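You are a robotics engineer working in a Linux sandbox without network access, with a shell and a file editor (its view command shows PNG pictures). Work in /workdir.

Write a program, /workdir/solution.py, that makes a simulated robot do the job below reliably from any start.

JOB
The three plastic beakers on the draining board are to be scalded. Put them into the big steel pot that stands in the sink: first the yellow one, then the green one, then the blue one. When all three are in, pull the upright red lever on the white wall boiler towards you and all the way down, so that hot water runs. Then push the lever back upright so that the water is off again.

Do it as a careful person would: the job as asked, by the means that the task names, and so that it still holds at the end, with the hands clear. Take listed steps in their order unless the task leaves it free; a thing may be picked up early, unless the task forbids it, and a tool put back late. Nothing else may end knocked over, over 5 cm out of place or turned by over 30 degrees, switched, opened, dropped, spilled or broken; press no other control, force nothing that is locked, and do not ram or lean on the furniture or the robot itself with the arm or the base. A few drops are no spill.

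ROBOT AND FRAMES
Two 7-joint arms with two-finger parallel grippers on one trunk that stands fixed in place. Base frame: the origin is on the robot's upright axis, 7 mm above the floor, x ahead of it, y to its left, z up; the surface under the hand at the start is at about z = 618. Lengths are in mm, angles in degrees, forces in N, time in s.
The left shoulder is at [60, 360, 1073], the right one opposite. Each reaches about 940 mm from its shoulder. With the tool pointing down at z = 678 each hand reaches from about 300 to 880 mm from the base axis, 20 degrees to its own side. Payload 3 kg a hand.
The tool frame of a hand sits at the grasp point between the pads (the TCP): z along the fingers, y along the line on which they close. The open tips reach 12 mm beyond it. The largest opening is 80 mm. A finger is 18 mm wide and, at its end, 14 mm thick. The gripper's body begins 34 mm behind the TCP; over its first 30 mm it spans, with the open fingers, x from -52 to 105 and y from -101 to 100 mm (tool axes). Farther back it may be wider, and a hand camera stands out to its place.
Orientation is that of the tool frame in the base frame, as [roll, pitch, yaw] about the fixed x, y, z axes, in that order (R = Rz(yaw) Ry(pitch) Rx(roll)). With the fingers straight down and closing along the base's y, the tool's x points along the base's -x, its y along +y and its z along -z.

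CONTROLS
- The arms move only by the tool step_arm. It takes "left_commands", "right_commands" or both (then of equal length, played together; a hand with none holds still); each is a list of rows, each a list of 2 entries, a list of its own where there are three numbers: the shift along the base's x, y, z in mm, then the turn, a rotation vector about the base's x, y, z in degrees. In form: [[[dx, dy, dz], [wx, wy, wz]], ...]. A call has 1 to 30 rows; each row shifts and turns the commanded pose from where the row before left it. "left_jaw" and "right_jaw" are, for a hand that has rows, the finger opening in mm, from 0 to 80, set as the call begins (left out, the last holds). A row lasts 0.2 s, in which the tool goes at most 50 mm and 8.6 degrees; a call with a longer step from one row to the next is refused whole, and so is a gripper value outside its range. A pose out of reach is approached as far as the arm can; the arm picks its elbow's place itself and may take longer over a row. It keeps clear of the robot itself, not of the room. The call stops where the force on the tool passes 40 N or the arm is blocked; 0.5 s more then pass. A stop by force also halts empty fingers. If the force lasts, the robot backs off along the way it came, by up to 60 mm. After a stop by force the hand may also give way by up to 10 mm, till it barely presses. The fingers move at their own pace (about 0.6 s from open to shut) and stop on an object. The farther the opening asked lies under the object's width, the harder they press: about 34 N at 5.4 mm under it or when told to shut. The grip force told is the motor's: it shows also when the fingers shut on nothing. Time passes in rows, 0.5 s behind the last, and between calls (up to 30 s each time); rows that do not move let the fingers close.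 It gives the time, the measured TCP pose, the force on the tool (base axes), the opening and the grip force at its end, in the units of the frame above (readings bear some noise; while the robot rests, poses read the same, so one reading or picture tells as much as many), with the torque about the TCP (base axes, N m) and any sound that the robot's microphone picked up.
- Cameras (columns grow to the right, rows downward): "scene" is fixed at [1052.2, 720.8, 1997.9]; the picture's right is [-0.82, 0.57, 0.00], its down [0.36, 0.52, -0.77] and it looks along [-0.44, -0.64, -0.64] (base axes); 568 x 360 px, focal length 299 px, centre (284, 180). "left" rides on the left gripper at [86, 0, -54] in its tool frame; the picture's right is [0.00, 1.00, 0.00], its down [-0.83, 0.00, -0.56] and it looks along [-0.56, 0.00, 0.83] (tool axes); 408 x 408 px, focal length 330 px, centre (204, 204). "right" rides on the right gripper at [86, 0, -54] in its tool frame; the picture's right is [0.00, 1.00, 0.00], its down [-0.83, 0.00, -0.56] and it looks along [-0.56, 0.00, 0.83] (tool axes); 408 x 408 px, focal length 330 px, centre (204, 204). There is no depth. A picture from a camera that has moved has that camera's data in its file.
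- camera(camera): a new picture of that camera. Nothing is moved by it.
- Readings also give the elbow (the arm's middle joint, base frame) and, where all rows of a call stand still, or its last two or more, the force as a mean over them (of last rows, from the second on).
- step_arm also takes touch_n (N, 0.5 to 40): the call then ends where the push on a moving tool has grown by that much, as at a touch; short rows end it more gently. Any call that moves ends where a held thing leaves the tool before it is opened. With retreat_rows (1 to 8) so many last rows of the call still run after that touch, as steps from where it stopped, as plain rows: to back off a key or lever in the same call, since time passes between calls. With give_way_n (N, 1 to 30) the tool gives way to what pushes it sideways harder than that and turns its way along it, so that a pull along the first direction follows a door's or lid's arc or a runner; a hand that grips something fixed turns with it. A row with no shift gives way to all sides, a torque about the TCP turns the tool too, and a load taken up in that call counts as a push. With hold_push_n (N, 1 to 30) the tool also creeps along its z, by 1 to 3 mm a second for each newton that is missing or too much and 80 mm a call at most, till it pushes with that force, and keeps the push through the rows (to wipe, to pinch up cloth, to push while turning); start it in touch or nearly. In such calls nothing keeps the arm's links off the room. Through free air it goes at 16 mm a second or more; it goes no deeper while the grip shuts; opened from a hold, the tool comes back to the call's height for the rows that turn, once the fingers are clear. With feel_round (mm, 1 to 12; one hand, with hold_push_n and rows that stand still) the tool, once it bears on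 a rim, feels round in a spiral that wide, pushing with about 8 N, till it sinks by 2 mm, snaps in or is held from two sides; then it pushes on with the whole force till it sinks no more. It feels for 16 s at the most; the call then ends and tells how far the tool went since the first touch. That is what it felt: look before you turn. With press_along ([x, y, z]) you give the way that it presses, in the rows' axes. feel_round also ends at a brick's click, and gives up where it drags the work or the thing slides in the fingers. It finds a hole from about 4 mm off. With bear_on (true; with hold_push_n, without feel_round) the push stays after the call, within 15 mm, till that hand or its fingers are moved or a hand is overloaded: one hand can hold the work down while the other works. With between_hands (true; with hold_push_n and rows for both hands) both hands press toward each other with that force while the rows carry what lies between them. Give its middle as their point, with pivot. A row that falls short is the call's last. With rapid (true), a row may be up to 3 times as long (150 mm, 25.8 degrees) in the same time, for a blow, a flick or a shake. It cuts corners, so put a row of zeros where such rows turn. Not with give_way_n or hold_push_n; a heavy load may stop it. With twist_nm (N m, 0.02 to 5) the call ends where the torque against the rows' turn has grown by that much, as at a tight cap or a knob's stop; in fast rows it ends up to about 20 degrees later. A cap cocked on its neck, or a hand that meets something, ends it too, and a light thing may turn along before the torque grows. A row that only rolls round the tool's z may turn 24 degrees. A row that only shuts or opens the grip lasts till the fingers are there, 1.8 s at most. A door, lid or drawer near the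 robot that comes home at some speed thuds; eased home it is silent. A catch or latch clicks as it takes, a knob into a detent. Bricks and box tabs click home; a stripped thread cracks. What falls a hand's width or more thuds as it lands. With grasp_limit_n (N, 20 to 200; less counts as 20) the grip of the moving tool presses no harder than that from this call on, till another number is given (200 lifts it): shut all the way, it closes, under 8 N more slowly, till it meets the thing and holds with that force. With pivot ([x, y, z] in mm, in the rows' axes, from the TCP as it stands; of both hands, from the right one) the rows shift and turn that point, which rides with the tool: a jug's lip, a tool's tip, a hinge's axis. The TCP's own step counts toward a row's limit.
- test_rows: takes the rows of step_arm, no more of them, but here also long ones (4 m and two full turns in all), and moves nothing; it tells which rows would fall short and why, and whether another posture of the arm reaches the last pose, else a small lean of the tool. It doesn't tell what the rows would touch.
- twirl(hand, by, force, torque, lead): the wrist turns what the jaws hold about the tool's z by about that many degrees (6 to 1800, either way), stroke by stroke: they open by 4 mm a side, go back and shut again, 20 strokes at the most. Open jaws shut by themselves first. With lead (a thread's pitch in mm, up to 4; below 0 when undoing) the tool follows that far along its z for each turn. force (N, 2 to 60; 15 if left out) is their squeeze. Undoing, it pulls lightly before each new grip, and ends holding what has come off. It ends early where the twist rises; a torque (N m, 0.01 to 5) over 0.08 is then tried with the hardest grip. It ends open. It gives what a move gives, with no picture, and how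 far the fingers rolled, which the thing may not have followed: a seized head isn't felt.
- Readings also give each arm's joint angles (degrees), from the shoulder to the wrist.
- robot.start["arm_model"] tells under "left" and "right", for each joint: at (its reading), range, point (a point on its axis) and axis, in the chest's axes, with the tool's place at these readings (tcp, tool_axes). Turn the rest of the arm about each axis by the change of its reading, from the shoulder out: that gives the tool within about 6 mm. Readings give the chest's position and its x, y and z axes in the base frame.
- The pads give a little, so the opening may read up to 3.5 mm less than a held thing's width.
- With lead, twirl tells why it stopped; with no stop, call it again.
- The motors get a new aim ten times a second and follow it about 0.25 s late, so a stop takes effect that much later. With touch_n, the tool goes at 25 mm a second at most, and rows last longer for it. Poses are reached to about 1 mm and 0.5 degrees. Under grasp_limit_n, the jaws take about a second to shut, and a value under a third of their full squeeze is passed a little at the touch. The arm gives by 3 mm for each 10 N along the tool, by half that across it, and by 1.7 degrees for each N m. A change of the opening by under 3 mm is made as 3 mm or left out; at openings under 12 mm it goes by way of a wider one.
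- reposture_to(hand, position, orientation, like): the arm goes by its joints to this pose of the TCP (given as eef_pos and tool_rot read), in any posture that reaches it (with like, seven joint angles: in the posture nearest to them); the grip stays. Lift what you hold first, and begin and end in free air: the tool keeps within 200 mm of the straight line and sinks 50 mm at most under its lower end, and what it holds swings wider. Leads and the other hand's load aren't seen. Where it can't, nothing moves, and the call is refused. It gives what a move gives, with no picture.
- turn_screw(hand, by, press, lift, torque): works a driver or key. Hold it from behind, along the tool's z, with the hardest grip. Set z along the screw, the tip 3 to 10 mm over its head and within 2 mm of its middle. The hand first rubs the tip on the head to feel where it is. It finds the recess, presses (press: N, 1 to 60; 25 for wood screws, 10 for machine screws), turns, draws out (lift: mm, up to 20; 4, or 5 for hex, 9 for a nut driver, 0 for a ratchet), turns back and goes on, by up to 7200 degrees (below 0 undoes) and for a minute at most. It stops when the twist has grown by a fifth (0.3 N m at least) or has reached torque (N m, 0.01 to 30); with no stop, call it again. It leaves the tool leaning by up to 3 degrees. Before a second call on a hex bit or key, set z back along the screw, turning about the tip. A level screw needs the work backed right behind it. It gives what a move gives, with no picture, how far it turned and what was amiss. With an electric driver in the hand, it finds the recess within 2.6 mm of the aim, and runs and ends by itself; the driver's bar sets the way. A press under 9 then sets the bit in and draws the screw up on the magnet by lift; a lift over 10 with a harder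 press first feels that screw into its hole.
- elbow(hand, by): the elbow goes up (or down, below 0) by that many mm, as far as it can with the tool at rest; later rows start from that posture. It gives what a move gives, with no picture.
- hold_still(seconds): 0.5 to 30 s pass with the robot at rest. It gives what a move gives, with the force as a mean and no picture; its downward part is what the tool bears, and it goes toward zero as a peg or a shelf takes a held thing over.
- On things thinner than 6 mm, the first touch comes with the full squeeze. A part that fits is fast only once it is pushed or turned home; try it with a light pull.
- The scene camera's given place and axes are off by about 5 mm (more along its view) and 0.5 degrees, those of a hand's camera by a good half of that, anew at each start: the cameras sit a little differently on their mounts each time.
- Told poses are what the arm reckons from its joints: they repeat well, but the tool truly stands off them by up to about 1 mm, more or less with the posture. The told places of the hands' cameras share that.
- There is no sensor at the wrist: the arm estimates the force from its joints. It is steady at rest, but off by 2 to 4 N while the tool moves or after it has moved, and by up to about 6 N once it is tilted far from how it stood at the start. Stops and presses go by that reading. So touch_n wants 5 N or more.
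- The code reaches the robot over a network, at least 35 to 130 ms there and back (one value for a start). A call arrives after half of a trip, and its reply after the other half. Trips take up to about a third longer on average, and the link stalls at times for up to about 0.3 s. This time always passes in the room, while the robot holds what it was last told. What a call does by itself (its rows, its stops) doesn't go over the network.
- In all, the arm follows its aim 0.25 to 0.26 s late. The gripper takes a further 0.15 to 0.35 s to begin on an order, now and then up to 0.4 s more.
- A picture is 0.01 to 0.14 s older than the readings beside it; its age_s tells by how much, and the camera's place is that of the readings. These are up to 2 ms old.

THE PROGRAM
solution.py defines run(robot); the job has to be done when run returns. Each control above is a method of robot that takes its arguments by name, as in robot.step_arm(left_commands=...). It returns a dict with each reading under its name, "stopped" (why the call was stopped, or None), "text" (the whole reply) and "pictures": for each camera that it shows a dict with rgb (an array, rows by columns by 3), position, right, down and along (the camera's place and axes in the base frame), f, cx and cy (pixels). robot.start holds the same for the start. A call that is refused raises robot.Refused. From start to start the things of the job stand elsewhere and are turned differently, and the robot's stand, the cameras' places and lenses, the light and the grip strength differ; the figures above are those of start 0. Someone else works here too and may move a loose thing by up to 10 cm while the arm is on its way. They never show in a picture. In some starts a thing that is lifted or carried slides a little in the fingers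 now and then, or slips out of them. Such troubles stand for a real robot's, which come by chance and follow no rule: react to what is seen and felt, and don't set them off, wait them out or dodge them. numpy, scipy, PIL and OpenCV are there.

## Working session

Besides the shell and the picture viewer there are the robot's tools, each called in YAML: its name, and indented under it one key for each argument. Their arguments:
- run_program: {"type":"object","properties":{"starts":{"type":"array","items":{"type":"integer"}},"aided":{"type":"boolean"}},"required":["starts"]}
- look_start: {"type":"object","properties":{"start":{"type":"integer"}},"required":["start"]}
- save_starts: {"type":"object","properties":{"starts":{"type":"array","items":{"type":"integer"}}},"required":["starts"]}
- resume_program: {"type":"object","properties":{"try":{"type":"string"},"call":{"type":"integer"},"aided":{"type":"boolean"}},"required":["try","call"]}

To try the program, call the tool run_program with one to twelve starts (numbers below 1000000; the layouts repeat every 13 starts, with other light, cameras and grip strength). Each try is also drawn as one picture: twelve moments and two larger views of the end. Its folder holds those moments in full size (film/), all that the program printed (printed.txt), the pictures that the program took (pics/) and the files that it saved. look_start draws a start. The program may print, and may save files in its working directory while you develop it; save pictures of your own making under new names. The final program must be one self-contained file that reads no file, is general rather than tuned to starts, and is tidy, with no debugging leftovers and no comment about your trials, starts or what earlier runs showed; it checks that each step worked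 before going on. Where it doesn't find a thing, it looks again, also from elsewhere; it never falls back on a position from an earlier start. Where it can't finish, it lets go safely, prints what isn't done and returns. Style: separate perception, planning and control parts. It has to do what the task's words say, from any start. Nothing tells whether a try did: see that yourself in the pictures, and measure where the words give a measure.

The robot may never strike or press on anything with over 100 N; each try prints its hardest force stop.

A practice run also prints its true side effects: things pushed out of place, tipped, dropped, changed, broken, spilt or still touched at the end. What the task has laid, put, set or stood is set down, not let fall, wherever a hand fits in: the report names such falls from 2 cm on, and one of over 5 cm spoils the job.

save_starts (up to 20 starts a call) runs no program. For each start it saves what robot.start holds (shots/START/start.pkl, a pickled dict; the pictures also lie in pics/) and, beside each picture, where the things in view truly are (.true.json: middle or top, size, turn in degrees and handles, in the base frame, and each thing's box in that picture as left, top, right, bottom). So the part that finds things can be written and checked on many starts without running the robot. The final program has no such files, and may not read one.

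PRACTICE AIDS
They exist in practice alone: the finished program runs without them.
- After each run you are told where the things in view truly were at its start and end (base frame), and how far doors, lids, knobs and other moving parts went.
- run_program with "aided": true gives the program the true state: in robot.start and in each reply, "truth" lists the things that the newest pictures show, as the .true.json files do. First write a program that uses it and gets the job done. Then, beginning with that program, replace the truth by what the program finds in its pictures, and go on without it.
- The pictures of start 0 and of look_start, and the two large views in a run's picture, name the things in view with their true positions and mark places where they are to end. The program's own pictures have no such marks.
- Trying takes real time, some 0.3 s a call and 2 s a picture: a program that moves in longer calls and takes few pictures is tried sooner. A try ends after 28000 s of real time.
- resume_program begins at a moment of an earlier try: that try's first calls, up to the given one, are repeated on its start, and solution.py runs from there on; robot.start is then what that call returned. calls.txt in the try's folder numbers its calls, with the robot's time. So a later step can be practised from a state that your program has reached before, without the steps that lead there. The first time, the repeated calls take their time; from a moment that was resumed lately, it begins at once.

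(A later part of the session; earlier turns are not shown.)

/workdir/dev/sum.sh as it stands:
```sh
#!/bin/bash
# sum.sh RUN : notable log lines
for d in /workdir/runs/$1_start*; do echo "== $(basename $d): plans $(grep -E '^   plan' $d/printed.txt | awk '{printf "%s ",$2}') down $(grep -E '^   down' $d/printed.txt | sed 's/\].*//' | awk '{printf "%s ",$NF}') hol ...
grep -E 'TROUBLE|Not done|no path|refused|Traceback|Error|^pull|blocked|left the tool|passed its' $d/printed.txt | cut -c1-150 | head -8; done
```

run_program:
  starts: [988430,399453,602020,261642,766901,961057,803121,913934,208750,214926,378935,268826]

```text
start 988430: the program ran to its end; ended at 348 s after 172 calls; force stops 0; side effects: none; picture: runs/041_start988430/film.png
truly, at the start (base frame, mm): beaker middle [596.0, -5.0, 948.0], turned 4.0 degrees; stock pot top [809.0, -195.0, 638.0], turned 4.0 degrees; beaker middle [568.0, 118.0, 948.0], turned 4.0 degrees; beaker middle [623.0, 555.0, 948.0], turned -179.0 degrees; boiler tap middle [784.0, -116.0, 1490.0], turned to 0.0 degrees (shut 0.0, open 60.0); wiper paper roll middle [807.0, 465.0, 1001.0], turned 4.0 degrees; torn paper towel middle [605.0, 336.0, 905.0], its own corners [[510.0, 173.0, 906.0], [720.0, 185.0, 900.0], [699.0, 497.0, 926.0], [491.0, 488.0, 900.0]], 100% lying open
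truly, at the end (base frame, mm): beaker middle [826.0, -230.0, 689.0], turned -90.0 degrees; beaker middle [746.0, -182.0, 687.0], turned -19.0 degrees; beaker middle [816.0, -128.0, 685.0], turned 83.0 degrees; boiler tap middle [784.0, -116.0, 1490.0], turned to 0.0 degrees (shut 0.0, open 60.0)
truly, parts that move: boiler tap turns from 0 (shut) to 60 (open) degrees: 0 at the start, 0 to 60 on the way, 0 at the end; pot sink mixer spout turns from -80 (shut) to 80 (open) degrees: -18 at the start, -18 to -18 on the way, -18 at the end; pot sink hot tap turns from 0 (shut) to 120 (open) degrees: 0 at the start, 0 to 0 on the way, 0 at the end; pot sink cold tap turns from 0 (shut) to 120 (open) degrees: 0 at the start, 0 to 0 on the way, 0 at the end; carton flap turns from 0 (shut) to 170 (open) degrees: 4 at the start, 4 to 28 on the way, 4 at the end; carton flap turns from 0 (shut) to 170 (open) degrees: 4 at the start, 4 to 4 on the way, 4 at the end; boiler stop valve turns from 0 (shut) to 90 (open) degrees: 90 at the start, 90 to 90 on the way, 90 at the end; carton flap turns from 0 (shut) to 170 (open) degrees: 12 at the start, 12 to 12 on the way, 12 at the end

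start 399453: the program ran to its end; ended at 300 s after 148 calls; force stops 0; side effects: none; picture: runs/041_start399453/film.png
truly, at the start (base frame, mm): beaker middle [434.0, -577.0, 951.0], turned -39.0 degrees; stock pot top [462.0, -860.0, 640.0], turned -39.0 degrees; beaker middle [496.0, -467.0, 951.0], turned -39.0 degrees; beaker middle [755.0, -134.0, 951.0], turned 138.0 degrees; boiler tap middle [497.0, -785.0, 1493.0], turned to 0.0 degrees (shut 0.0, open 60.0); torn paper towel middle [672.0, -332.0, 908.0], its own corners [[491.0, -388.0, 909.0], [653.0, -521.0, 902.0], [849.0, -277.0, 929.0], [690.0, -143.0, 903.0]], 100% lying open; paper scrap middle [568.0, -522.0, 913.0], its own corners [[609.0, -581.0, 916.0], [631.0, -541.0, 920.0], [524.0, -474.0, 912.0], [525.0, -509.0, 901.0]], 48% lying open
truly, at the end (base frame, mm): beaker middle [478.0, -794.0, 688.0], turned -70.0 degrees; stock pot top [462.0, -860.0, 640.0], turned -39.0 degrees; beaker middle [420.0, -855.0, 691.0], turned -79.0 degrees; beaker middle [515.0, -871.0, 690.0], turned 83.0 degrees; boiler tap middle [497.0, -785.0, 1493.0], turned to 0.0 degrees (shut 0.0, open 60.0); paper scrap middle [577.0, -538.0, 911.0], its own corners [[580.0, -598.0, 901.0], [638.0, -540.0, 922.0], [548.0, -488.0, 919.0], [537.0, -511.0, 901.0]], 30% lying open
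truly, parts that move: boiler tap turns from 0 (shut) to 60 (open) degrees: 0 at the start, 0 to 60 on the way, 0 at the end; pot sink hot tap turns from 0 (shut) to 120 (open) degrees: 0 at the start, 0 to 0 on the way, 0 at the end; pot sink mixer spout turns from -80 (shut) to 80 (open) degrees: -18 at the start, -18 to -18 on the way, -18 at the end; pot sink cold tap turns from 0 (shut) to 120 (open) degrees: 0 at the start, 0 to 0 on the way, 0 at the end; carton flap turns from 0 (shut) to 170 (open) degrees: 4 at the start, 4 to 4 on the way, 4 at the end; boiler power key slides from 0 (shut) to 2 (open) mm: -0 at the start, -0 to -0 on the way, -0 at the end; carton flap turns from 0 (shut) to 170 (open) degrees: 12 at the start, 12 to 12 on the way, 12 at the end; carton flap turns from 0 (shut) to 170 (open) degrees: 4 at the start, 4 to 4 on the way, 4 at the end

start 602020: the program ran to its end; ended at 341 s after 166 calls; force stops 0; side effects: none; picture: runs/041_start602020/film.png
truly, at the start (base frame, mm): beaker middle [646.0, -219.0, 939.0], turned -4.0 degrees; stock pot top [830.0, -437.0, 629.0], turned -4.0 degrees; beaker middle [635.0, -93.0, 939.0], turned -4.0 degrees; beaker middle [739.0, 344.0, 939.0], turned 20.0 degrees; boiler tap middle [816.0, -355.0, 1481.0], turned to 0.0 degrees (shut 0.0, open 60.0)
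truly, at the end (base frame, mm): beaker middle [855.0, -375.0, 677.0], turned -25.0 degrees; beaker middle [785.0, -428.0, 678.0], turned -59.0 degrees; beaker middle [875.0, -458.0, 680.0], turned -37.0 degrees; boiler tap middle [816.0, -355.0, 1481.0], turned to 0.0 degrees (shut 0.0, open 60.0)
truly, parts that move: boiler tap turns from 0 (shut) to 60 (open) degrees: 0 at the start, 0 to 60 on the way, 0 at the end; pot sink hot tap turns from 0 (shut) to 120 (open) degrees: 0 at the start, 0 to 0 on the way, 0 at the end; pot sink cold tap turns from 0 (shut) to 120 (open) degrees: 0 at the start, 0 to 0 on the way, 0 at the end; carton flap turns from 0 (shut) to 170 (open) degrees: 4 at the start, 4 to 28 on the way, 4 at the end; carton flap turns from 0 (shut) to 170 (open) degrees: 4 at the start, 4 to 4 on the way, 4 at the end; carton flap turns from 0 (shut) to 170 (open) degrees: 12 at the start, 12 to 12 on the way, 12 at the end; boiler stop valve turns from 0 (shut) to 90 (open) degrees: 90 at the start, 90 to 90 on the way, 90 at the end; carton flap turns from 0 (shut) to 170 (open) degrees: 16 at the start, 16 to 16 on the way, 16 at the end

start 261642: the program ran to its end; ended at 331 s after 166 calls; force stops 0; side effects: none; picture: runs/041_start261642/film.png
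truly, at the start (base frame, mm): beaker middle [583.0, -128.0, 949.0], turned -2.0 degrees; stock pot top [776.0, -337.0, 639.0], turned -2.0 degrees; beaker middle [566.0, -3.0, 950.0], turned -2.0 degrees; beaker middle [662.0, 415.0, 949.0], turned -171.0 degrees; boiler tap middle [759.0, -256.0, 1491.0], turned to 0.0 degrees (shut 0.0, open 60.0); pot sink mixer spout middle [949.0, -289.0, 1274.0], turned to -18.0 degrees (shut -80.0, open 80.0); wiper paper roll middle [838.0, 320.0, 1002.0], turned -2.0 degrees; torn paper towel middle [625.0, 211.0, 906.0], its own corners [[515.0, 57.0, 907.0], [724.0, 49.0, 901.0], [733.0, 362.0, 927.0], [525.0, 373.0, 902.0]], 100% lying open; pot sink cold tap middle [979.0, -395.0, 1140.0], turned to 0.0 degrees (shut 0.0, open 120.0)
truly, at the end (base frame, mm): beaker middle [797.0, -374.0, 690.0], turned -80.0 degrees; beaker middle [716.0, -334.0, 688.0], turned -31.0 degrees; beaker middle [780.0, -274.0, 686.0], turned 119.0 degrees; boiler tap middle [759.0, -256.0, 1491.0], turned to 0.0 degrees (shut 0.0, open 60.0)
truly, parts that move: boiler tap turns from 0 (shut) to 60 (open) degrees: 0 at the start, 0 to 60 on the way, 0 at the end; pot sink mixer spout turns from -80 (shut) to 80 (open) degrees: -18 at the start, -18 to -18 on the way, -18 at the end; pot sink cold tap turns from 0 (shut) to 120 (open) degrees: 0 at the start, 0 to 0 on the way, 0 at the end; pot sink hot tap turns from 0 (shut) to 120 (open) degrees: 0 at the start, 0 to 0 on the way, 0 at the end; carton flap turns from 0 (shut) to 170 (open) degrees: 4 at the start, 4 to 28 on the way, 4 at the end; carton flap turns from 0 (shut) to 170 (open) degrees: 4 at the start, 4 to 4 on the way, 4 at the end; boiler stop valve turns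 from 0 (shut) to 90 (open) degrees: 90 at the start, 90 to 90 on the way, 90 at the end; carton flap turns from 0 (shut) to 170 (open) degrees: 12 at the start, 12 to 12 on the way, 12 at the end

start 766901: the program ran to its end; ended at 332 s after 162 calls; force stops 0; side effects: none; picture: runs/041_start766901/film.png
truly, at the start (base frame, mm): beaker middle [620.0, -210.0, 942.0], turned -3.0 degrees; stock pot top [808.0, -425.0, 632.0], turned -3.0 degrees; beaker middle [608.0, -84.0, 943.0], turned -4.0 degrees; beaker middle [712.0, 333.0, 942.0], turned 169.0 degrees; boiler tap middle [793.0, -343.0, 1484.0], turned to 0.0 degrees (shut 0.0, open 60.0); pot sink mixer spout middle [982.0, -381.0, 1267.0], turned to -18.0 degrees (shut -80.0, open 80.0)
truly, at the end (base frame, mm): beaker middle [748.0, -404.0, 681.0], turned -2.0 degrees; stock pot top [808.0, -425.0, 632.0], turned -3.0 degrees; beaker middle [807.0, -464.0, 683.0], turned -35.0 degrees; beaker middle [825.0, -362.0, 680.0], turned 98.0 degrees; boiler tap middle [793.0, -343.0, 1484.0], turned to 0.0 degrees (shut 0.0, open 60.0)
truly, parts that move: boiler tap turns from 0 (shut) to 60 (open) degrees: 0 at the start, 0 to 60 on the way, 0 at the end; pot sink mixer spout turns from -80 (shut) to 80 (open) degrees: -18 at the start, -18 to -18 on the way, -18 at the end; pot sink hot tap turns from 0 (shut) to 120 (open) degrees: 0 at the start, 0 to 0 on the way, 0 at the end; pot sink cold tap turns from 0 (shut) to 120 (open) degrees: 0 at the start, 0 to 0 on the way, 0 at the end; carton flap turns from 0 (shut) to 170 (open) degrees: 4 at the start, 4 to 6 on the way, 6 at the end; carton flap turns from 0 (shut) to 170 (open) degrees: 6 at the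 start, 6 to 6 on the way, 6 at the end; carton flap turns from 0 (shut) to 170 (open) degrees: 10 at the start, 10 to 10 on the way, 10 at the end; boiler power key slides from 0 (shut) to 2 (open) mm: -0 at the start, -0 to -0 on the way, -0 at the end

start 961057: the program ran to its end; ended at 354 s after 170 calls; force stops 0; side effects: none; picture: runs/041_start961057/film.png
truly, at the start (base frame, mm): beaker middle [571.0, -29.0, 938.0], turned 0.0 degrees; stock pot top [770.0, -232.0, 627.0], turned 0.0 degrees; beaker middle [550.0, 96.0, 938.0], turned 0.0 degrees; beaker middle [645.0, 521.0, 938.0], turned -2.0 degrees; boiler tap middle [751.0, -152.0, 1479.0], turned to 0.0 degrees (shut 0.0, open 60.0); wiper paper roll middle [812.0, 426.0, 990.0], turned 0.0 degrees; torn paper towel middle [602.0, 311.0, 895.0], its own corners [[497.0, 154.0, 895.0], [707.0, 152.0, 889.0], [706.0, 465.0, 916.0], [498.0, 470.0, 890.0]], 100% lying open; pot sink cold tap middle [975.0, -283.0, 1128.0], turned to 0.0 degrees (shut 0.0, open 120.0)
truly, at the end (base frame, mm): beaker middle [709.0, -216.0, 676.0], turned -14.0 degrees; stock pot top [770.0, -232.0, 627.0], turned 0.0 degrees; beaker middle [776.0, -266.0, 678.0], turned -28.0 degrees; beaker middle [782.0, -170.0, 675.0], turned -103.0 degrees; boiler tap middle [751.0, -152.0, 1479.0], turned to 0.0 degrees (shut 0.0, open 60.0)
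truly, parts that move: boiler tap turns from 0 (shut) to 60 (open) degrees: 0 at the start, 0 to 60 on the way, 0 at the end; pot sink cold tap turns from 0 (shut) to 120 (open) degrees: 0 at the start, 0 to 0 on the way, 0 at the end; pot sink hot tap turns from 0 (shut) to 120 (open) degrees: 0 at the start, 0 to 0 on the way, 0 at the end; carton flap turns from 0 (shut) to 170 (open) degrees: 4 at the start, 4 to 4 on the way, 4 at the end; carton flap turns from 0 (shut) to 170 (open) degrees: 4 at the start, 4 to 4 on the way, 4 at the end; carton flap turns from 0 (shut) to 170 (open) degrees: 12 at the start, 12 to 12 on the way, 12 at the end; boiler power key slides from 0 (shut) to 2 (open) mm: -0 at the start, -0 to -0 on the way, -0 at the end; pot sink mixer spout turns from -80 (shut) to 80 (open) degrees: -18 at the start, -18 to -18 on the way, -18 at the end

start 803121: the program ran to its end; ended at 322 s after 162 calls; force stops 0; side effects: none; picture: runs/041_start803121/film.png
truly, at the start (base frame, mm): beaker middle [595.0, -170.0, 950.0], turned -1.0 degrees; stock pot top [791.0, -377.0, 639.0], turned -1.0 degrees; beaker middle [578.0, -45.0, 950.0], turned -1.0 degrees; beaker middle [649.0, 396.0, 950.0], turned 16.0 degrees; boiler tap middle [773.0, -296.0, 1492.0], turned to 0.0 degrees (shut 0.0, open 60.0); wiper paper roll middle [846.0, 281.0, 1003.0], turned -1.0 degrees; torn paper towel middle [634.0, 169.0, 907.0], its own corners [[525.0, 15.0, 908.0], [735.0, 8.0, 902.0], [740.0, 322.0, 928.0], [532.0, 330.0, 902.0]], 100% lying open
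truly, at the end (base frame, mm): beaker middle [794.0, -435.0, 692.0], turned -100.0 degrees; beaker middle [742.0, -356.0, 688.0], turned -33.0 degrees; beaker middle [842.0, -358.0, 689.0], turned -58.0 degrees; boiler tap middle [773.0, -296.0, 1492.0], turned to 0.1 degrees (shut 0.0, open 60.0)
truly, parts that move: boiler tap turns from 0 (shut) to 60 (open) degrees: 0 at the start, 0 to 60 on the way, 0.1 at the end; pot sink hot tap turns from 0 (shut) to 120 (open) degrees: 0 at the start, 0 to 0 on the way, 0 at the end; pot sink cold tap turns from 0 (shut) to 120 (open) degrees: 0 at the start, 0 to 0 on the way, 0 at the end; carton flap turns from 0 (shut) to 170 (open) degrees: 4 at the start, 4 to 16 on the way, 16 at the end; carton flap turns from 0 (shut) to 170 (open) degrees: 16 at the start, 16 to 16 on the way, 16 at the end; carton flap turns from 0 (shut) to 170 (open) degrees: 6 at the start, 6 to 6 on the way, 6 at the end; carton flap turns from 0 (shut) to 170 (open) degrees: 10 at the start, 10 to 10 on the way, 10 at the end; boiler power key slides from 0 (shut) to 2 (open) mm: -0 at the start, -0 to -0 on the way, -0 at the end

start 913934: the program ran to its end; ended at 369 s after 178 calls; force stops 0; side effects: none; picture: runs/041_start913934/film.png
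truly, at the start (base frame, mm): beaker middle [283.0, -548.0, 953.0], turned -40.0 degrees; stock pot top [303.0, -832.0, 642.0], turned -40.0 degrees; beaker middle [348.0, -440.0, 953.0], turned -40.0 degrees; beaker middle [679.0, -149.0, 953.0], turned -157.0 degrees; boiler tap middle [340.0, -758.0, 1495.0], turned to 0.0 degrees (shut 0.0, open 60.0); wiper paper roll middle [762.0, -358.0, 1005.0], turned -40.0 degrees; torn paper towel middle [527.0, -309.0, 910.0], its own corners [[345.0, -361.0, 911.0], [503.0, -498.0, 905.0], [706.0, -259.0, 931.0], [550.0, -121.0, 905.0]], 100% lying open; carton flap middle [860.0, -554.0, 1084.0], turned to 10.0 degrees (shut 0.0, open 170.0); carton flap middle [899.0, -501.0, 1093.0], turned to 28.0 degrees (shut 0.0, open 170.0); carton flap middle [807.0, -625.0, 1087.0], turned to 6.0 degrees (shut 0.0, open 170.0); carton flap middle [764.0, -671.0, 1092.0], turned to 16.0 degrees (shut 0.0, open 170.0); paper scrap middle [419.0, -497.0, 916.0], its own corners [[458.0, -557.0, 918.0], [481.0, -517.0, 922.0], [375.0, -447.0, 914.0], [375.0, -483.0, 903.0]], 48% lying open
truly, at the end (base frame, mm): beaker middle [241.0, -804.0, 693.0], turned -22.0 degrees; beaker middle [330.0, -788.0, 691.0], turned -123.0 degrees; beaker middle [292.0, -876.0, 694.0], turned 150.0 degrees; boiler tap middle [340.0, -758.0, 1495.0], turned to 0.0 degrees (shut 0.0, open 60.0); paper scrap middle [425.0, -514.0, 913.0], its own corners [[429.0, -572.0, 906.0], [483.0, -530.0, 926.0], [404.0, -457.0, 919.0], [386.0, -484.0, 903.0]], 26% lying open; boiler power key middle [361.0, -859.0, 1465.0], slid to -0.0 (shut 0.0, open 2.0); pot sink mixer spout middle [469.0, -902.0, 1278.0], turned to -18.0 degrees (shut -80.0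, open 80.0)
truly, parts that move: boiler tap turns from 0 (shut) to 60 (open) degrees: 0 at the start, 0 to 60 on the way, 0 at the end; carton flap turns from 0 (shut) to 170 (open) degrees: 10 at the start, 10 to 10 on the way, 10 at the end; carton flap turns from 0 (shut) to 170 (open) degrees: 28 at the start, 28 to 28 on the way, 28 at the end; carton flap turns from 0 (shut) to 170 (open) degrees: 6 at the start, 6 to 6 on the way, 6 at the end; carton flap turns from 0 (shut) to 170 (open) degrees: 16 at the start, 16 to 16 on the way, 16 at the end; boiler power key slides from 0 (shut) to 2 (open) mm: -0 at the start, -0 to -0 on the way, -0 at the end; pot sink mixer spout turns from -80 (shut) to 80 (open) degrees: -18 at the start, -18 to -18 on the way, -18 at the end; pot sink hot tap turns from 0 (shut) to 120 (open) degrees: 0 at the start, 0 to 0 on the way, 0 at the end

start 208750: the program ran to its end; ended at 353 s after 170 calls; force stops 0; side effects: none; picture: runs/041_start208750/film.png
truly, at the start (base frame, mm): beaker middle [611.0, -118.0, 938.0], turned -3.0 degrees; stock pot top [798.0, -333.0, 628.0], turned -3.0 degrees; beaker middle [598.0, 8.0, 939.0], turned -4.0 degrees; beaker middle [673.0, 438.0, 938.0], turned 79.0 degrees; boiler tap middle [783.0, -251.0, 1480.0], turned to 0.0 degrees (shut 0.0, open 60.0); boiler power key middle [860.0, -319.0, 1450.0], slid to -0.0 (shut 0.0, open 2.0); pot sink mixer spout middle [973.0, -289.0, 1263.0], turned to -18.0 degrees (shut -80.0, open 80.0); wiper paper roll middle [879.0, 322.0, 991.0], turned -3.0 degrees; torn paper towel middle [663.0, 219.0, 895.0], its own corners [[548.0, 69.0, 896.0], [757.0, 54.0, 890.0], [776.0, 367.0, 917.0], [568.0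, 384.0, 891.0]], 100% lying open
truly, at the end (base frame, mm): beaker middle [804.0, -269.0, 676.0], turned -41.0 degrees; beaker middle [752.0, -336.0, 678.0], turned -24.0 degrees; beaker middle [848.0, -342.0, 678.0], turned 16.0 degrees; boiler tap middle [783.0, -251.0, 1480.0], turned to 0.0 degrees (shut 0.0, open 60.0)
truly, parts that move: boiler tap turns from 0 (shut) to 60 (open) degrees: 0 at the start, 0 to 60 on the way, 0 at the end; boiler power key slides from 0 (shut) to 2 (open) mm: -0 at the start, -0 to -0 on the way, -0 at the end; pot sink mixer spout turns from -80 (shut) to 80 (open) degrees: -18 at the start, -18 to -18 on the way, -18 at the end; pot sink hot tap turns from 0 (shut) to 120 (open) degrees: 0 at the start, 0 to 0 on the way, 0 at the end; pot sink cold tap turns from 0 (shut) to 120 (open) degrees: 0 at the start, 0 to 0 on the way, 0 at the end; carton flap turns from 0 (shut) to 170 (open) degrees: 4 at the start, 4 to 16 on the way, 4 at the end; carton flap turns from 0 (shut) to 170 (open) degrees: 4 at the start, 4 to 4 on the way, 4 at the end; carton flap turns from 0 (shut) to 170 (open) degrees: 12 at the start, 12 to 12 on the way, 12 at the end

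start 214926: the program ran to its end; ended at 373 s after 176 calls; force stops 1, the hardest at 49 N; side effects: none; picture: runs/041_start214926/film.png
truly, at the start (base frame, mm): beaker middle [689.0, -147.0, 937.0], turned 5.0 degrees; stock pot top [904.0, -334.0, 626.0], turned 5.0 degrees; beaker middle [659.0, -24.0, 937.0], turned 4.0 degrees; beaker middle [723.0, 421.0, 937.0], turned -5.0 degrees; boiler tap middle [879.0, -256.0, 1478.0], turned to 0.0 degrees (shut 0.0, open 60.0)
truly, at the end (base frame, mm): beaker middle [911.0, -358.0, 677.0], turned -23.0 degrees; stock pot top [871.0, -334.0, 626.0], turned 4.0 degrees; beaker middle [874.0, -279.0, 674.0], turned -32.0 degrees; beaker middle [827.0, -363.0, 676.0], turned -46.0 degrees; boiler tap middle [879.0, -256.0, 1478.0], turned to 0.0 degrees (shut 0.0, open 60.0)
truly, parts that move: boiler tap turns from 0 (shut) to 60 (open) degrees: 0 at the start, 0 to 60 on the way, 0 at the end; pot sink mixer spout turns from -80 (shut) to 80 (open) degrees: -18 at the start, -18 to -18 on the way, -18 at the end; pot sink cold tap turns from 0 (shut) to 120 (open) degrees: 0 at the start, 0 to 0 on the way, 0 at the end; carton flap turns from 0 (shut) to 170 (open) degrees: 4 at the start, 4 to 12 on the way, 12 at the end; carton flap turns from 0 (shut) to 170 (open) degrees: 12 at the start, 12 to 12 on the way, 12 at the end; carton flap turns from 0 (shut) to 170 (open) degrees: 16 at the start, 16 to 16 on the way, 16 at the end; carton flap turns from 0 (shut) to 170 (open) degrees: 6 at the start, 6 to 6 on the way, 6 at the end; carton flap turns from 0 (shut) to 170 (open) degrees: 10 at the start, 10 to 10 on the way, 10 at the end

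start 378935: the program ran to its end; ended at 326 s after 163 calls; force stops 0; side effects: none; picture: runs/041_start378935/film.png
truly, at the start (base frame, mm): beaker middle [594.0, -258.0, 935.0], turned -5.0 degrees; stock pot top [775.0, -479.0, 624.0], turned -5.0 degrees; beaker middle [586.0, -132.0, 935.0], turned -5.0 degrees; beaker middle [709.0, 301.0, 935.0], turned 15.0 degrees; boiler tap middle [762.0, -397.0, 1477.0], turned to 0.0 degrees (shut 0.0, open 60.0); pot sink mixer spout middle [951.0, -441.0, 1260.0], turned to -18.0 degrees (shut -80.0, open 80.0)
truly, at the end (base frame, mm): beaker middle [793.0, -535.0, 677.0], turned -94.0 degrees; stock pot top [775.0, -479.0, 624.0], turned -5.0 degrees; beaker middle [822.0, -445.0, 674.0], turned -67.0 degrees; beaker middle [723.0, -479.0, 674.0], turned -36.0 degrees; boiler tap middle [762.0, -397.0, 1477.0], turned to 0.0 degrees (shut 0.0, open 60.0)
truly, parts that move: boiler tap turns from 0 (shut) to 60 (open) degrees: 0 at the start, 0 to 60 on the way, 0 at the end; pot sink mixer spout turns from -80 (shut) to 80 (open) degrees: -18 at the start, -18 to -18 on the way, -18 at the end; pot sink hot tap turns from 0 (shut) to 120 (open) degrees: 0 at the start, 0 to 0 on the way, 0 at the end; pot sink cold tap turns from 0 (shut) to 120 (open) degrees: 0 at the start, 0 to 0 on the way, 0 at the end; carton flap turns from 0 (shut) to 170 (open) degrees: 4 at the start, 4 to 10 on the way, 10 at the end; boiler power key slides from 0 (shut) to 2 (open) mm: -0 at the start, -0 to -0 on the way, -0 at the end; boiler stop valve turns from 0 (shut) to 90 (open) degrees: 90 at the start, 90 to 90 on the way, 90 at the end

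start 268826: the program ran to its end; ended at 349 s after 170 calls; force stops 0; side effects: none; picture: runs/041_start268826/film.png
truly, at the start (base frame, mm): beaker middle [577.0, -96.0, 940.0], turned 2.0 degrees; stock pot top [783.0, -292.0, 629.0], turned 2.0 degrees; beaker middle [552.0, 29.0, 940.0], turned 2.0 degrees; beaker middle [527.0, 470.0, 940.0], turned 163.0 degrees; boiler tap middle [761.0, -212.0, 1482.0], turned to 0.0 degrees (shut 0.0, open 60.0); wiper paper roll middle [803.0, 368.0, 992.0], turned 2.0 degrees; pot sink mixer spout middle [953.0, -232.0, 1265.0], turned to -18.0 degrees (shut -80.0, open 80.0); torn paper towel middle [597.0, 245.0, 897.0], its own corners [[497.0, 85.0, 898.0], [706.0, 90.0, 892.0], [695.0, 403.0, 918.0], [487.0, 401.0, 892.0]], 100% lying open
truly, at the end (base frame, mm): beaker middle [795.0, -227.0, 677.0], turned -39.0 degrees; beaker middle [737.0, -289.0, 679.0], turned -28.0 degrees; beaker middle [832.0, -303.0, 680.0], turned 75.0 degrees; boiler tap middle [761.0, -212.0, 1482.0], turned to 0.0 degrees (shut 0.0, open 60.0)
truly, parts that move: boiler tap turns from 0 (shut) to 60 (open) degrees: 0 at the start, 0 to 60 on the way, 0 at the end; pot sink mixer spout turns from -80 (shut) to 80 (open) degrees: -18 at the start, -18 to -18 on the way, -18 at the end; pot sink hot tap turns from 0 (shut) to 120 (open) degrees: 0 at the start, 0 to 0 on the way, 0 at the end; pot sink cold tap turns from 0 (shut) to 120 (open) degrees: 0 at the start, 0 to 0 on the way, 0 at the end; carton flap turns from 0 (shut) to 170 (open) degrees: 4 at the start, 4 to 4 on the way, 4 at the end; carton flap turns from 0 (shut) to 170 (open) degrees: 4 at the start, 4 to 4 on the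 way, 4 at the end; boiler stop valve turns from 0 (shut) to 90 (open) degrees: 90 at the start, 90 to 90 on the way, 90 at the end; carton flap turns from 0 (shut) to 170 (open) degrees: 12 at the start, 12 to 12 on the way, 12 at the end
```

```bash
cd /workdir && dev/sum.sh 041 | cut -c1-190
```

```text
== 041_start208750: plans 0.4 0.3 0.1  down -1.2 0.3 1.3 1.8  hold -0.2 1.2 -1.6 -0.3  paper 0.34 0.89 0.83 0.17  shifts 
== 041_start214926: plans 1.0 0.6 0.4  down -0.7 -2.5 -0.2 -0.5  hold 2.8 1.9 0.6 1.1  paper 0.05 0.78 0.77 0.15  shifts 
pull 0 0.33 [  0.   0. -57.]
   stop: stopped in row 4 (right hand): the force on the tool passed its limit  [ 882.7 -255.2 1511.6] [-11.3  -4.8  -0.6] 17.8
== 041_start261642: plans 0.5 0.4 0.4  down 2.9 -2.6 0.5 7.2  hold -0.8 3.3 -0.3 -9.8  paper 0.02 0.79 0.77 0.23  shifts 
== 041_start268826: plans 0.5 0.2 0.1  down -4. -2.1 -2.2 0.2  hold 3.2 4.3 1.6 2.8  paper 0 0.92 0.87 0.17  shifts 
== 041_start378935: plans 0.5 0.2 0.1  down -0. -0.4 0.1 -2.  hold 1.3 0.7 -0.2 1.4  paper 0 0.84 0.83 0.19  shifts 9 
== 041_start399453: plans 0.4 0.2 0.1  down 6.6 -0.6 -0.9  hold -7.5 1.5 1.  paper 0.36 0.17 0.71 0.7 0.33  shifts 
== 041_start602020: plans 0.4 0.3 0.1  down -1. 2.5 0.2 2.7  hold -0.2 -2.1 0.6 -0.6  paper 0.07 0.82 0.74 0.11  shifts 
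== 041_start766901: plans 0.5 0.2 0.2  down -0.2 1.8 0.9 1.9  hold 0.6 1.7 0.8 -3.  paper 0 0.82 0.82 0.23  shifts 
== 041_start803121: plans 0.4 0.2 0.1  down 3.4 1.4 2.1 3.6  hold -1.9 -1.5 -2. -3.9  paper 0 0.8 0.78 0.21  shifts 
== 041_start913934: plans 0.4 0.2 0.1 0.1  down 6.5 -1.7 15.2 0.4 1.9  hold -5.1 1. 1.3 -0.7 0.  paper 0 0.82 0.81 0.2  shifts 
   stop: stopped in row 23 (right hand): the arm was blocked; the commanded pos [ 317.2 -861.4  748.3] [-0.6 -2.4  1.3] 2.8
TROUBLE the blue beaker didn't come down to its place
   stop: stopped in row 2 (right hand): the arm was blocked; the commanded pose [ 318.  -860.8  735.7] [-1.4 -2.2 -0.4] 15.4
== 041_start961057: plans 0.4 0.2 0.2  down -0.3 3.3 -1.6 -1.4  hold -1.4 -0.8 3.1 -0.8  paper 0 0.87 0.82 0.21  shifts 
== 041_start988430: plans 0.5 0.5 0.4  down 1.8 0.8 1.5 6.1  hold -0.4 -1.7 -1.1 -11.3  paper 0.13 0.87 0.77 0.2  shifts 46 
```

```bash
cd /workdir && grep -B3 -A4 'passed its' runs/041_start214926/printed.txt | cut -c1-170; grep -h -E '^   lever' runs/04[01]*/printed.txt | awk 'NR%4==0' | cut -c1-70; grep -v '^$' runs/041_start913934/printed.txt | grep -A42 -m1 'found blue' | grep -E 'plan|stop|down|elbow' | cut -c1-200; cat runs/04[01]*/printed.txt | grep -E 'held fit|^   hold|^   down' | paste - - - | sed 's/  */ /g' | awk '{s=$0; sub(/.*down \[/,"",s); sub(/\].*/,"",s); n=split(s,a," "); if (a[3]>3||a[3]<-3) print}' | cut -c1-150
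```

```text
   lever 54.0 49.11 [ 8.5 -2.2  9.3] 17.8 []
   lever 70.5 61.6 [12.5 -2.3 19.1] 17.8 []
   lever 6.0 8.53 [-14.1  -5.8  -1.3] 17.8 []
   stop: stopped in row 4 (right hand): the force on the tool passed its limit  [ 882.7 -255.2 1511.6] [-11.3  -4.8  -0.6] 17.8
   lever -4.5 -0.63 [-11.3  -4.8  -0.6] 17.8 []
lever Lever(pivot=array([ 881.9, -255.5, 1455.8]), heading=4.243963043266359, angle=2.0706676867984815, grip=56.0)
   elbow [  1.4 -37.5 -13.4 118.3  -7.9  98.2   9.3] want [-20.2 -35.9  -0.  118.4   0.3  97.4  -0.4] got [-20.3 -36.    0.1 118.5   0.2  97.4  -0.4] [-0.3  0.1  0.2]

   lever -9.0 -0.59 [-23.5  -8.2  -7.8] 18.0 []
   lever -10.5 -1.12 [-23.1  -7.1  -5.6] 18.0 []
   lever -7.5 -0.42 [-20.1  -0.3   1.8] 17.9 []
   lever -6.0 2.41 [-21.5  -6.3  -5.5] 17.8 []
   lever -7.5 -1.13 [-22.5  -4.7  -0.5] 18.0 []
   lever -7.5 0.22 [-20.7   0.2  -4.4] 17.8 []
   lever -9.0 -0.66 [-21.4  -8.2  -6.5] 18.0 []
   lever -7.5 0.49 [-20.5  -5.3  -5.9] 18.0 []
   lever -9.0 -0.09 [-19.7  -7.9  -6. ] 17.8 []
   lever -7.5 -0.91 [-21.7   0.6  -2.7] 18.0 []
   lever -9.0 -1.16 [-21.8  -1.8  -5.5] 18.0 []
   lever -4.5 -0.63 [-11.3  -4.8  -0.6] 17.8 []
   lever -4.5 1.22 [-23.4  -2.2  -1.7] 18.0 []
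   lever -7.5 0.22 [-20.1   3.6  -1.7] 17.8 []
   lever -9.0 -0.31 [-20.    3.7  -2.5] 18.0 []
   lever -9.0 -1.66 [-17.8  12.5  -4.3] 17.9 []
   lever -7.5 -2.1 [-21.   -3.1  -3.5] 18.0 []
   lever -3.0 2.7 [-22.5   0.4   0.3] 17.9 []
   lever -10.5 -1.51 [-27.   -0.4  -4.7] 17.9 []
   lever -7.5 -0.44 [-16.3  12.1  -2.6] 17.8 []
   lever -9.0 -0.09 [-25.1  -6.3  -8.1] 17.9 []
   lever -7.5 -0.87 [-19.7  -8.7  -0.1] 17.9 []
plan 0.1 [-15.7 -48.4 -64.1  -0.   -0.   -3.9   1.   10.1]
   plan 0.1 [-17.2 -48.  -61.7   0.    0.   -3.2   1.    5.1] gap [15.2] [-61.4  38.3  -4.  125.3 -28.7   6.5  25.8]
   stop: stopped in row 23 (right hand): the arm was blocked; the commanded pos [ 317.2 -861.4  748.3] [-0.6 -2.4  1.3] 2.8
   down [ 0.1 -0.1 15.2] [-0.6 -2.4  1.3] 2.8
TROUBLE the blue beaker didn't come down to its place
   stop: stopped in row 7 (right hand): the force on the tool changed by as muc [ 690.6 -119.2  992.9] [-0.2 -0.5  3.2] 2.8
   down [ 0.4 -0.1  0.4] [-0.2 -0.5  3.2] 2.8
   elbow [ -4.4 -13.5 -54.6 125.2 -10.4  75.1   9.2] want [-62.1  -7.6  -0.  125.4  -0.1  74.2   0.4] got [-62.1  -7.7   0.1 125.6  -0.3  74.    0.6] [ 0.3  0.9 -0.4]
   elbow [-23.  -10.2  38.8 113.3   7.1  70.9  -5.4] want [ 18.8  -7.8   0.  113.3   0.1  70.6  -0.1] got [ 18.2  -7.8   0.6 113.4   0.2  70.5  -0.2] [ 0.2 -0.5 -0.2]
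plan 0.1 [-16.1 -48.1 -64.5  -0.   -0.   -0.6   1.   10.1]
   plan 0.1 [-15.4 -47.1 -62.1   0.   -0.1  -0.2   1.    2.9] gap [15.4] [-61.6  38.3  -2.9 125.6 -20.9   6.9  19. ]
   stop: stopped in row 7 (right hand): the force on the tool changed by as muc [ 318.7 -861.8  734.3] [-0.2 -1.2  0.8] 3.4
   down [-0.  -1.7  1.9] [-0.2 -1.2  0.8] 3.4
   stop: stopped in row 2 (right hand): the arm was blocked; the commanded pose [ 318.  -860.8  735.7] [-1.4 -2.2 -0.4] 15.4
   elbow [-32.9  -8.7 -28.1 125.5  -4.   74.1   3.4] want [-62.2  -7.6  -0.  125.5  -0.1  73.9   0.1] got [-60.9  -7.7  -1.3 125.7  -0.2  73.6   0.2] [-0.1 -0.1 -0.3]
   elbow [-47.5 -24.5 -26.5  83.   33.5  92.9 -54.6] want [-92.8 -19.8  -0.3  81.1  51.8 103.2 -63.6] got [-96.1 -19.8   1.7  80.9  52.9 103.9 -64.1] [-0.1 -0.3  0.2]
   elbow [-110.1  -53.1   23.3  100.8   32.3   77.2   -8.9] want [-38.6 -40.3   0.7 101.5 -24.7  74.1  28.9] got [-38.5 -40.3   0.7 101.5 -24.5  74.2  28.8] [-0.2  0.1 -0.4]
   elbow [-20.5 -50.3 -23.2 123.2 -17.7  26.6  -0.6] want [-59.  -43.9  -0.7 121.5  38.   31.6 -38.6] got [-56.8 -44.   -1.9 121.7  35.6  30.8 -37.3] [-0.4  0.2  0.1]
 held fit [ 2.1 -4.7 1.9 -1.8 0.5] 0.89	 hold [ 3.6 2.8 -5.3] [-2. -1.7 0.8] 5.7	 down [-0.1 0.9 7. ] [ 0.1 1.9 -0.2] 5.7
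 held fit [ 0. 2.3 1.6 -2.6 -0.9] 0.77	 hold [2.1 3.5 2.9] [-0. -2.6 0.3] 5.4	 down [ 0.8 -0.1 -3.1] [ 0.3 -0.1 2. ] 5.4
 held fit [-0.8 -1. 3.3 0.1 1. ] 0.88	 hold [ 1.7 0.8 -1.3] [ 0.8 0.1 -0.2] 5.4	 down [0.3 0.1 3.9] [-0.1 -0.5 1.3] 5.4
 held fit [ 3.4 -9.2 0.9 1.2 -0.1] 0.83	 hold [ 3.8 -1.1 -9.8] [-3.3 1.2 0.9] 2.8	 down [ 1.2 -0.3 7.2] [-1.6 2.4 1.8] 2.8
 held fit [-0.7 3.1 2.4 1.2 -0.4] 0.89	 hold [ 1.9 -2.5 3.2] [ 0.6 1.2 -0. ] 2.9	 down [ 0.1 0.3 -4. ] [-0.8 1. 1. ] 2.9
 held fit [ 3.4 -7. 0.3 1.6 0.3] 0.87	 hold [ 3.5 -1.5 -7.5] [-3.3 1.5 1. ] 4.8	 down [ 0.1 -0.9 6.6] [ 0.2 -0.3 0.3] 4.8
 held fit [ 0.4 -1.9 1.4 -1. 0.1] 0.87	 hold [ 1.6 1.6 -1.9] [-0.4 -1. 0.2] 5.5	 down [-0. -0. 3.4] [ 0.5 -0.8 1.2] 5.7
 held fit [-0.6 -3.7 2.2 0. 0.5] 0.85	 hold [ 0.6 0.2 -3.9] [ 0.5 0. -0.1] 3.1	 down [0.5 0.4 3.6] [-0.4 1. 0.4] 3.1
 held fit [ 5.3 -4.6 -2.5 2.6 1.5] 0.87	 hold [ 4.1 -1.8 -5.1] [-5. 2.4 2. ] 4.0	 down [ 0.2 -0.4 6.5] [ 0.1 0.4 -0.6] 4.0
 held fit [ 0.4 1.1 1.8 -1.5 -0.6] 0.77	 hold [2.5 2. 1.3] [-0.4 -1.5 0.2] 2.8	 down [ 0.1 -0.1 15.2] [-0.6 -2.4 1.3] 2.8
 held fit [-0.1 -1. 1.6 -0.8 0.1] 0.78	 hold [ 1.4 1.2 -0.8] [ 0.1 -0.8 0.1] 5.3	 down [0. 0.6 3.3] [-0.7 1.1 1.4] 5.3
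 held fit [ 3.3 -10.4 1.2 0.9 -0.5] 0.87	 hold [ 3.1 -0.9 -11.3] [-3.2 0.9 1. ] 3.2	 down [-0.2 -0.9 6.1] [ 2.1 -0.6 -0.5] 3.2
```

```bash
cd /workdir && wc -l src/* && cat dev/build.sh && cat src/10_head.py src/15_debug.py
```

```text
  149 src/10_head.py
    8 src/15_debug.py
  520 src/20_see.py
  206 src/30_arm.py
  350 src/40_plan.py
  136 src/50_control.py
  525 src/60_job.py
 1894 total
#!/bin/bash
cd /workdir
if [ "$1" = final ]; then cat src/*.py | grep -v '#DBG' > solution.py; else cat src/*.py > solution.py; fi
cat src/*.py > dev/S1.py
python -c "import ast;ast.parse(open('/workdir/solution.py').read())" && wc -l solution.py
"""Scald three beakers: stand them in the pot in the sink, then open and shut the boiler's tap.

Parts: dimensions, geometry, perception, planning, control, and the job itself.
Lengths are in mm, joint angles in radians, other angles in degrees.
"""
import itertools
from contextlib import suppress
from dataclasses import dataclass, field, replace
from functools import partial

import cv2
import numpy as np
from scipy import ndimage
from scipy.spatial.transform import Rotation, Slerp

# ======================================================================================
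# Dimensions
# ======================================================================================

HANDS = ("left", "right")
ORDER = ("yellow", "green", "blue")
UP = np.array([0.0, 0.0, 1.0])

WORKTOP_HEIGHT = 893.0          # a standard worktop; only the start of the search for the real one
SINK_HALF, SINK_CORNER, SINK_DEPTH = 251.0, 75.0, 266.0
POT_INNER, POT_RIM, POT_HANDLES, POT_DEPTH = 125.7, 128.2, 175.0, 194.5
POT_FLOOR = -260.5              # above the worktop
BEAKER_HEIGHT, BEAKER_RIM, BEAKER_FOOT = 100.5, 35.3, 26.3
BEAKER_WALL_SLOPE = 4.5
SCRAP_LENGTH, SCRAP_WIDTH = 130.0, 60.0
LEVER_LENGTH, LEVER_WIDTH, LEVER_TRAVEL = 73.0, 18.0, 60.0

CAMERA_IN_TOOL = np.array([86.8, 0.0, -53.7])
CAMERA_SLANT = 34.1             # between the camera's view and the fingers

# The fittings in the sink's frame: origin in the middle of the sink's opening,
# x toward the wall, y toward the draining board.
TAP_IN_SINK = np.array([-38.0, 147.0, 568.0])
FITTING_BOXES = np.array([
    [[-322, -320, -40], [-294, 1600, 12]],      # front lip
    [[-322, -330, -40], [380, -303, 172]],      # end upstand
    [[300, -900, -900], [900, 2000, 1500]],     # wall
    [[66, -72, 475], [400, 320, 1500]],         # boiler
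    [[40, 38, 530], [70, 125, 665]],            # its control panel
    [[150, -20, 205], [400, 210, 290]],         # mixer
    [[170, 305, 0], [400, 800, 225]],           # stores at the back of the board
    [[-75, 627, 0], [121, 823, 208]],           # paper roll
    [[-1500, 1080, -900], [-320, 2000, 15]],    # side table
    [[-1500, 1210, 0], [-450, 2000, 1500]],     # its shelves
], float)
TAP_BOX = np.array([[[-56, 129, 502], [70, 165, 643]]], float)
SPOUT_BALLS = np.array([[142 - 90 * np.cos(a), 123 + 28 * np.cos(a), 330 + 90 * np.sin(a), 15]
                        for a in np.linspace(0, 3.6, 13)])


# ======================================================================================
# Geometry
# ======================================================================================

def unit(v):
    v = np.asarray(v, float)
    return v / (np.linalg.norm(v, axis=-1, keepdims=True) + 1e-12)


def length(v):
    return np.sqrt(np.einsum("...i,...i", v, v))


def turn(vector):
    """Rotation matrices of rotation vectors."""
    return Rotation.from_rotvec(vector, degrees=True).as_matrix()


def turn_between(first, second):
    """Rotation vectors, in base axes, that take the first orientations to the second."""
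    return Rotation.from_matrix(second @ np.swapaxes(first, -1, -2)).as_rotvec(degrees=True)


def apply(rot, vector):
    return np.einsum("...ij,...j->...i", rot, vector)


def bearing(v):
    return np.degrees(np.arctan2(v[..., 1], v[..., 0]))


def level(angle):
    """The level unit vectors with these bearings."""
    a = np.radians(angle)
    return np.stack([np.cos(a), np.sin(a), np.zeros_like(a)], -1)


def tool_rot(heading, tilt, spin=0.0):
    """Fingers down, then tilted to point along the heading, then spun about their own axis."""
    angles = np.stack(np.broadcast_arrays(heading, -np.asarray(tilt), spin), -1)
    return Rotation.from_euler("ZYZ", angles, degrees=True).as_matrix() @ np.diag([-1.0, 1.0, -1.0])


def combinations(*axes):
    """All combinations of the given values, one array for each axis."""
    return np.array(list(itertools.product(*axes)), float).T


@dataclass
class Sink:
    """The middle of the sink's opening and the bearing toward the wall."""
    origin: np.ndarray
    heading: float

    @property
    def rot(self):
        return turn(self.heading * UP)

    def to_base(self, points):
        return np.asarray(points, float) @ self.rot.T + self.origin

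    def from_base(self, points):
        return (points - self.origin) @ self.rot

    def inside_by(self, points):
        """How far inside the opening's outline points lie, seen from above."""
        off = np.abs(self.from_base(points)[..., :2]) - (SINK_HALF - SINK_CORNER)
        return SINK_CORNER - length(np.maximum(off, 0)) - np.minimum(off.max(-1), 0)

    def holds(self, points):
        return self.inside_by(points) > 15

    def on_board(self, points):
        local = self.from_base(points)
        return (np.abs(local[..., 0]) < 310) & (local[..., 1] > 150) & (local[..., 1] < 1300)


@dataclass
class Beaker:
    """The middle of a beaker's foot and the direction from there to its mouth."""
    foot: np.ndarray
    axis: np.ndarray = field(default_factory=UP.copy)

    @property
    def mouth(self):
        return self.foot + BEAKER_HEIGHT * self.axis

    @property
    def middle(self):
        return self.foot + BEAKER_HEIGHT / 2 * self.axis

    @property
    def upright(self):
        return self.axis[2] > 0.9
import pickle, time  #DBG
np.set_printoptions(suppress=True, precision=1, linewidth=220, legacy="1.25")  #DBG
def log(*a): print(*[round(float(x), 2) if isinstance(x, (float, np.floating)) else x for x in a], flush=True)  #DBG
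_kept = []  #DBG
def keep(picture, hand):  #DBG
    _kept.append(dict(picture=picture, tool=(hand.pos, hand.rot), opening=hand.width, mount=hand.mount_error, hand=hand.name, t=hand.reading["t"]))  #DBG
    pickle.dump(_kept[-1], open(f"v{len(_kept):02d}.pkl", "wb"))  #DBG
def truth(hand, name, key): return [x[key] for x in hand.reading.get("truth", []) if x["name"] == name and key in x]  #DBG
```

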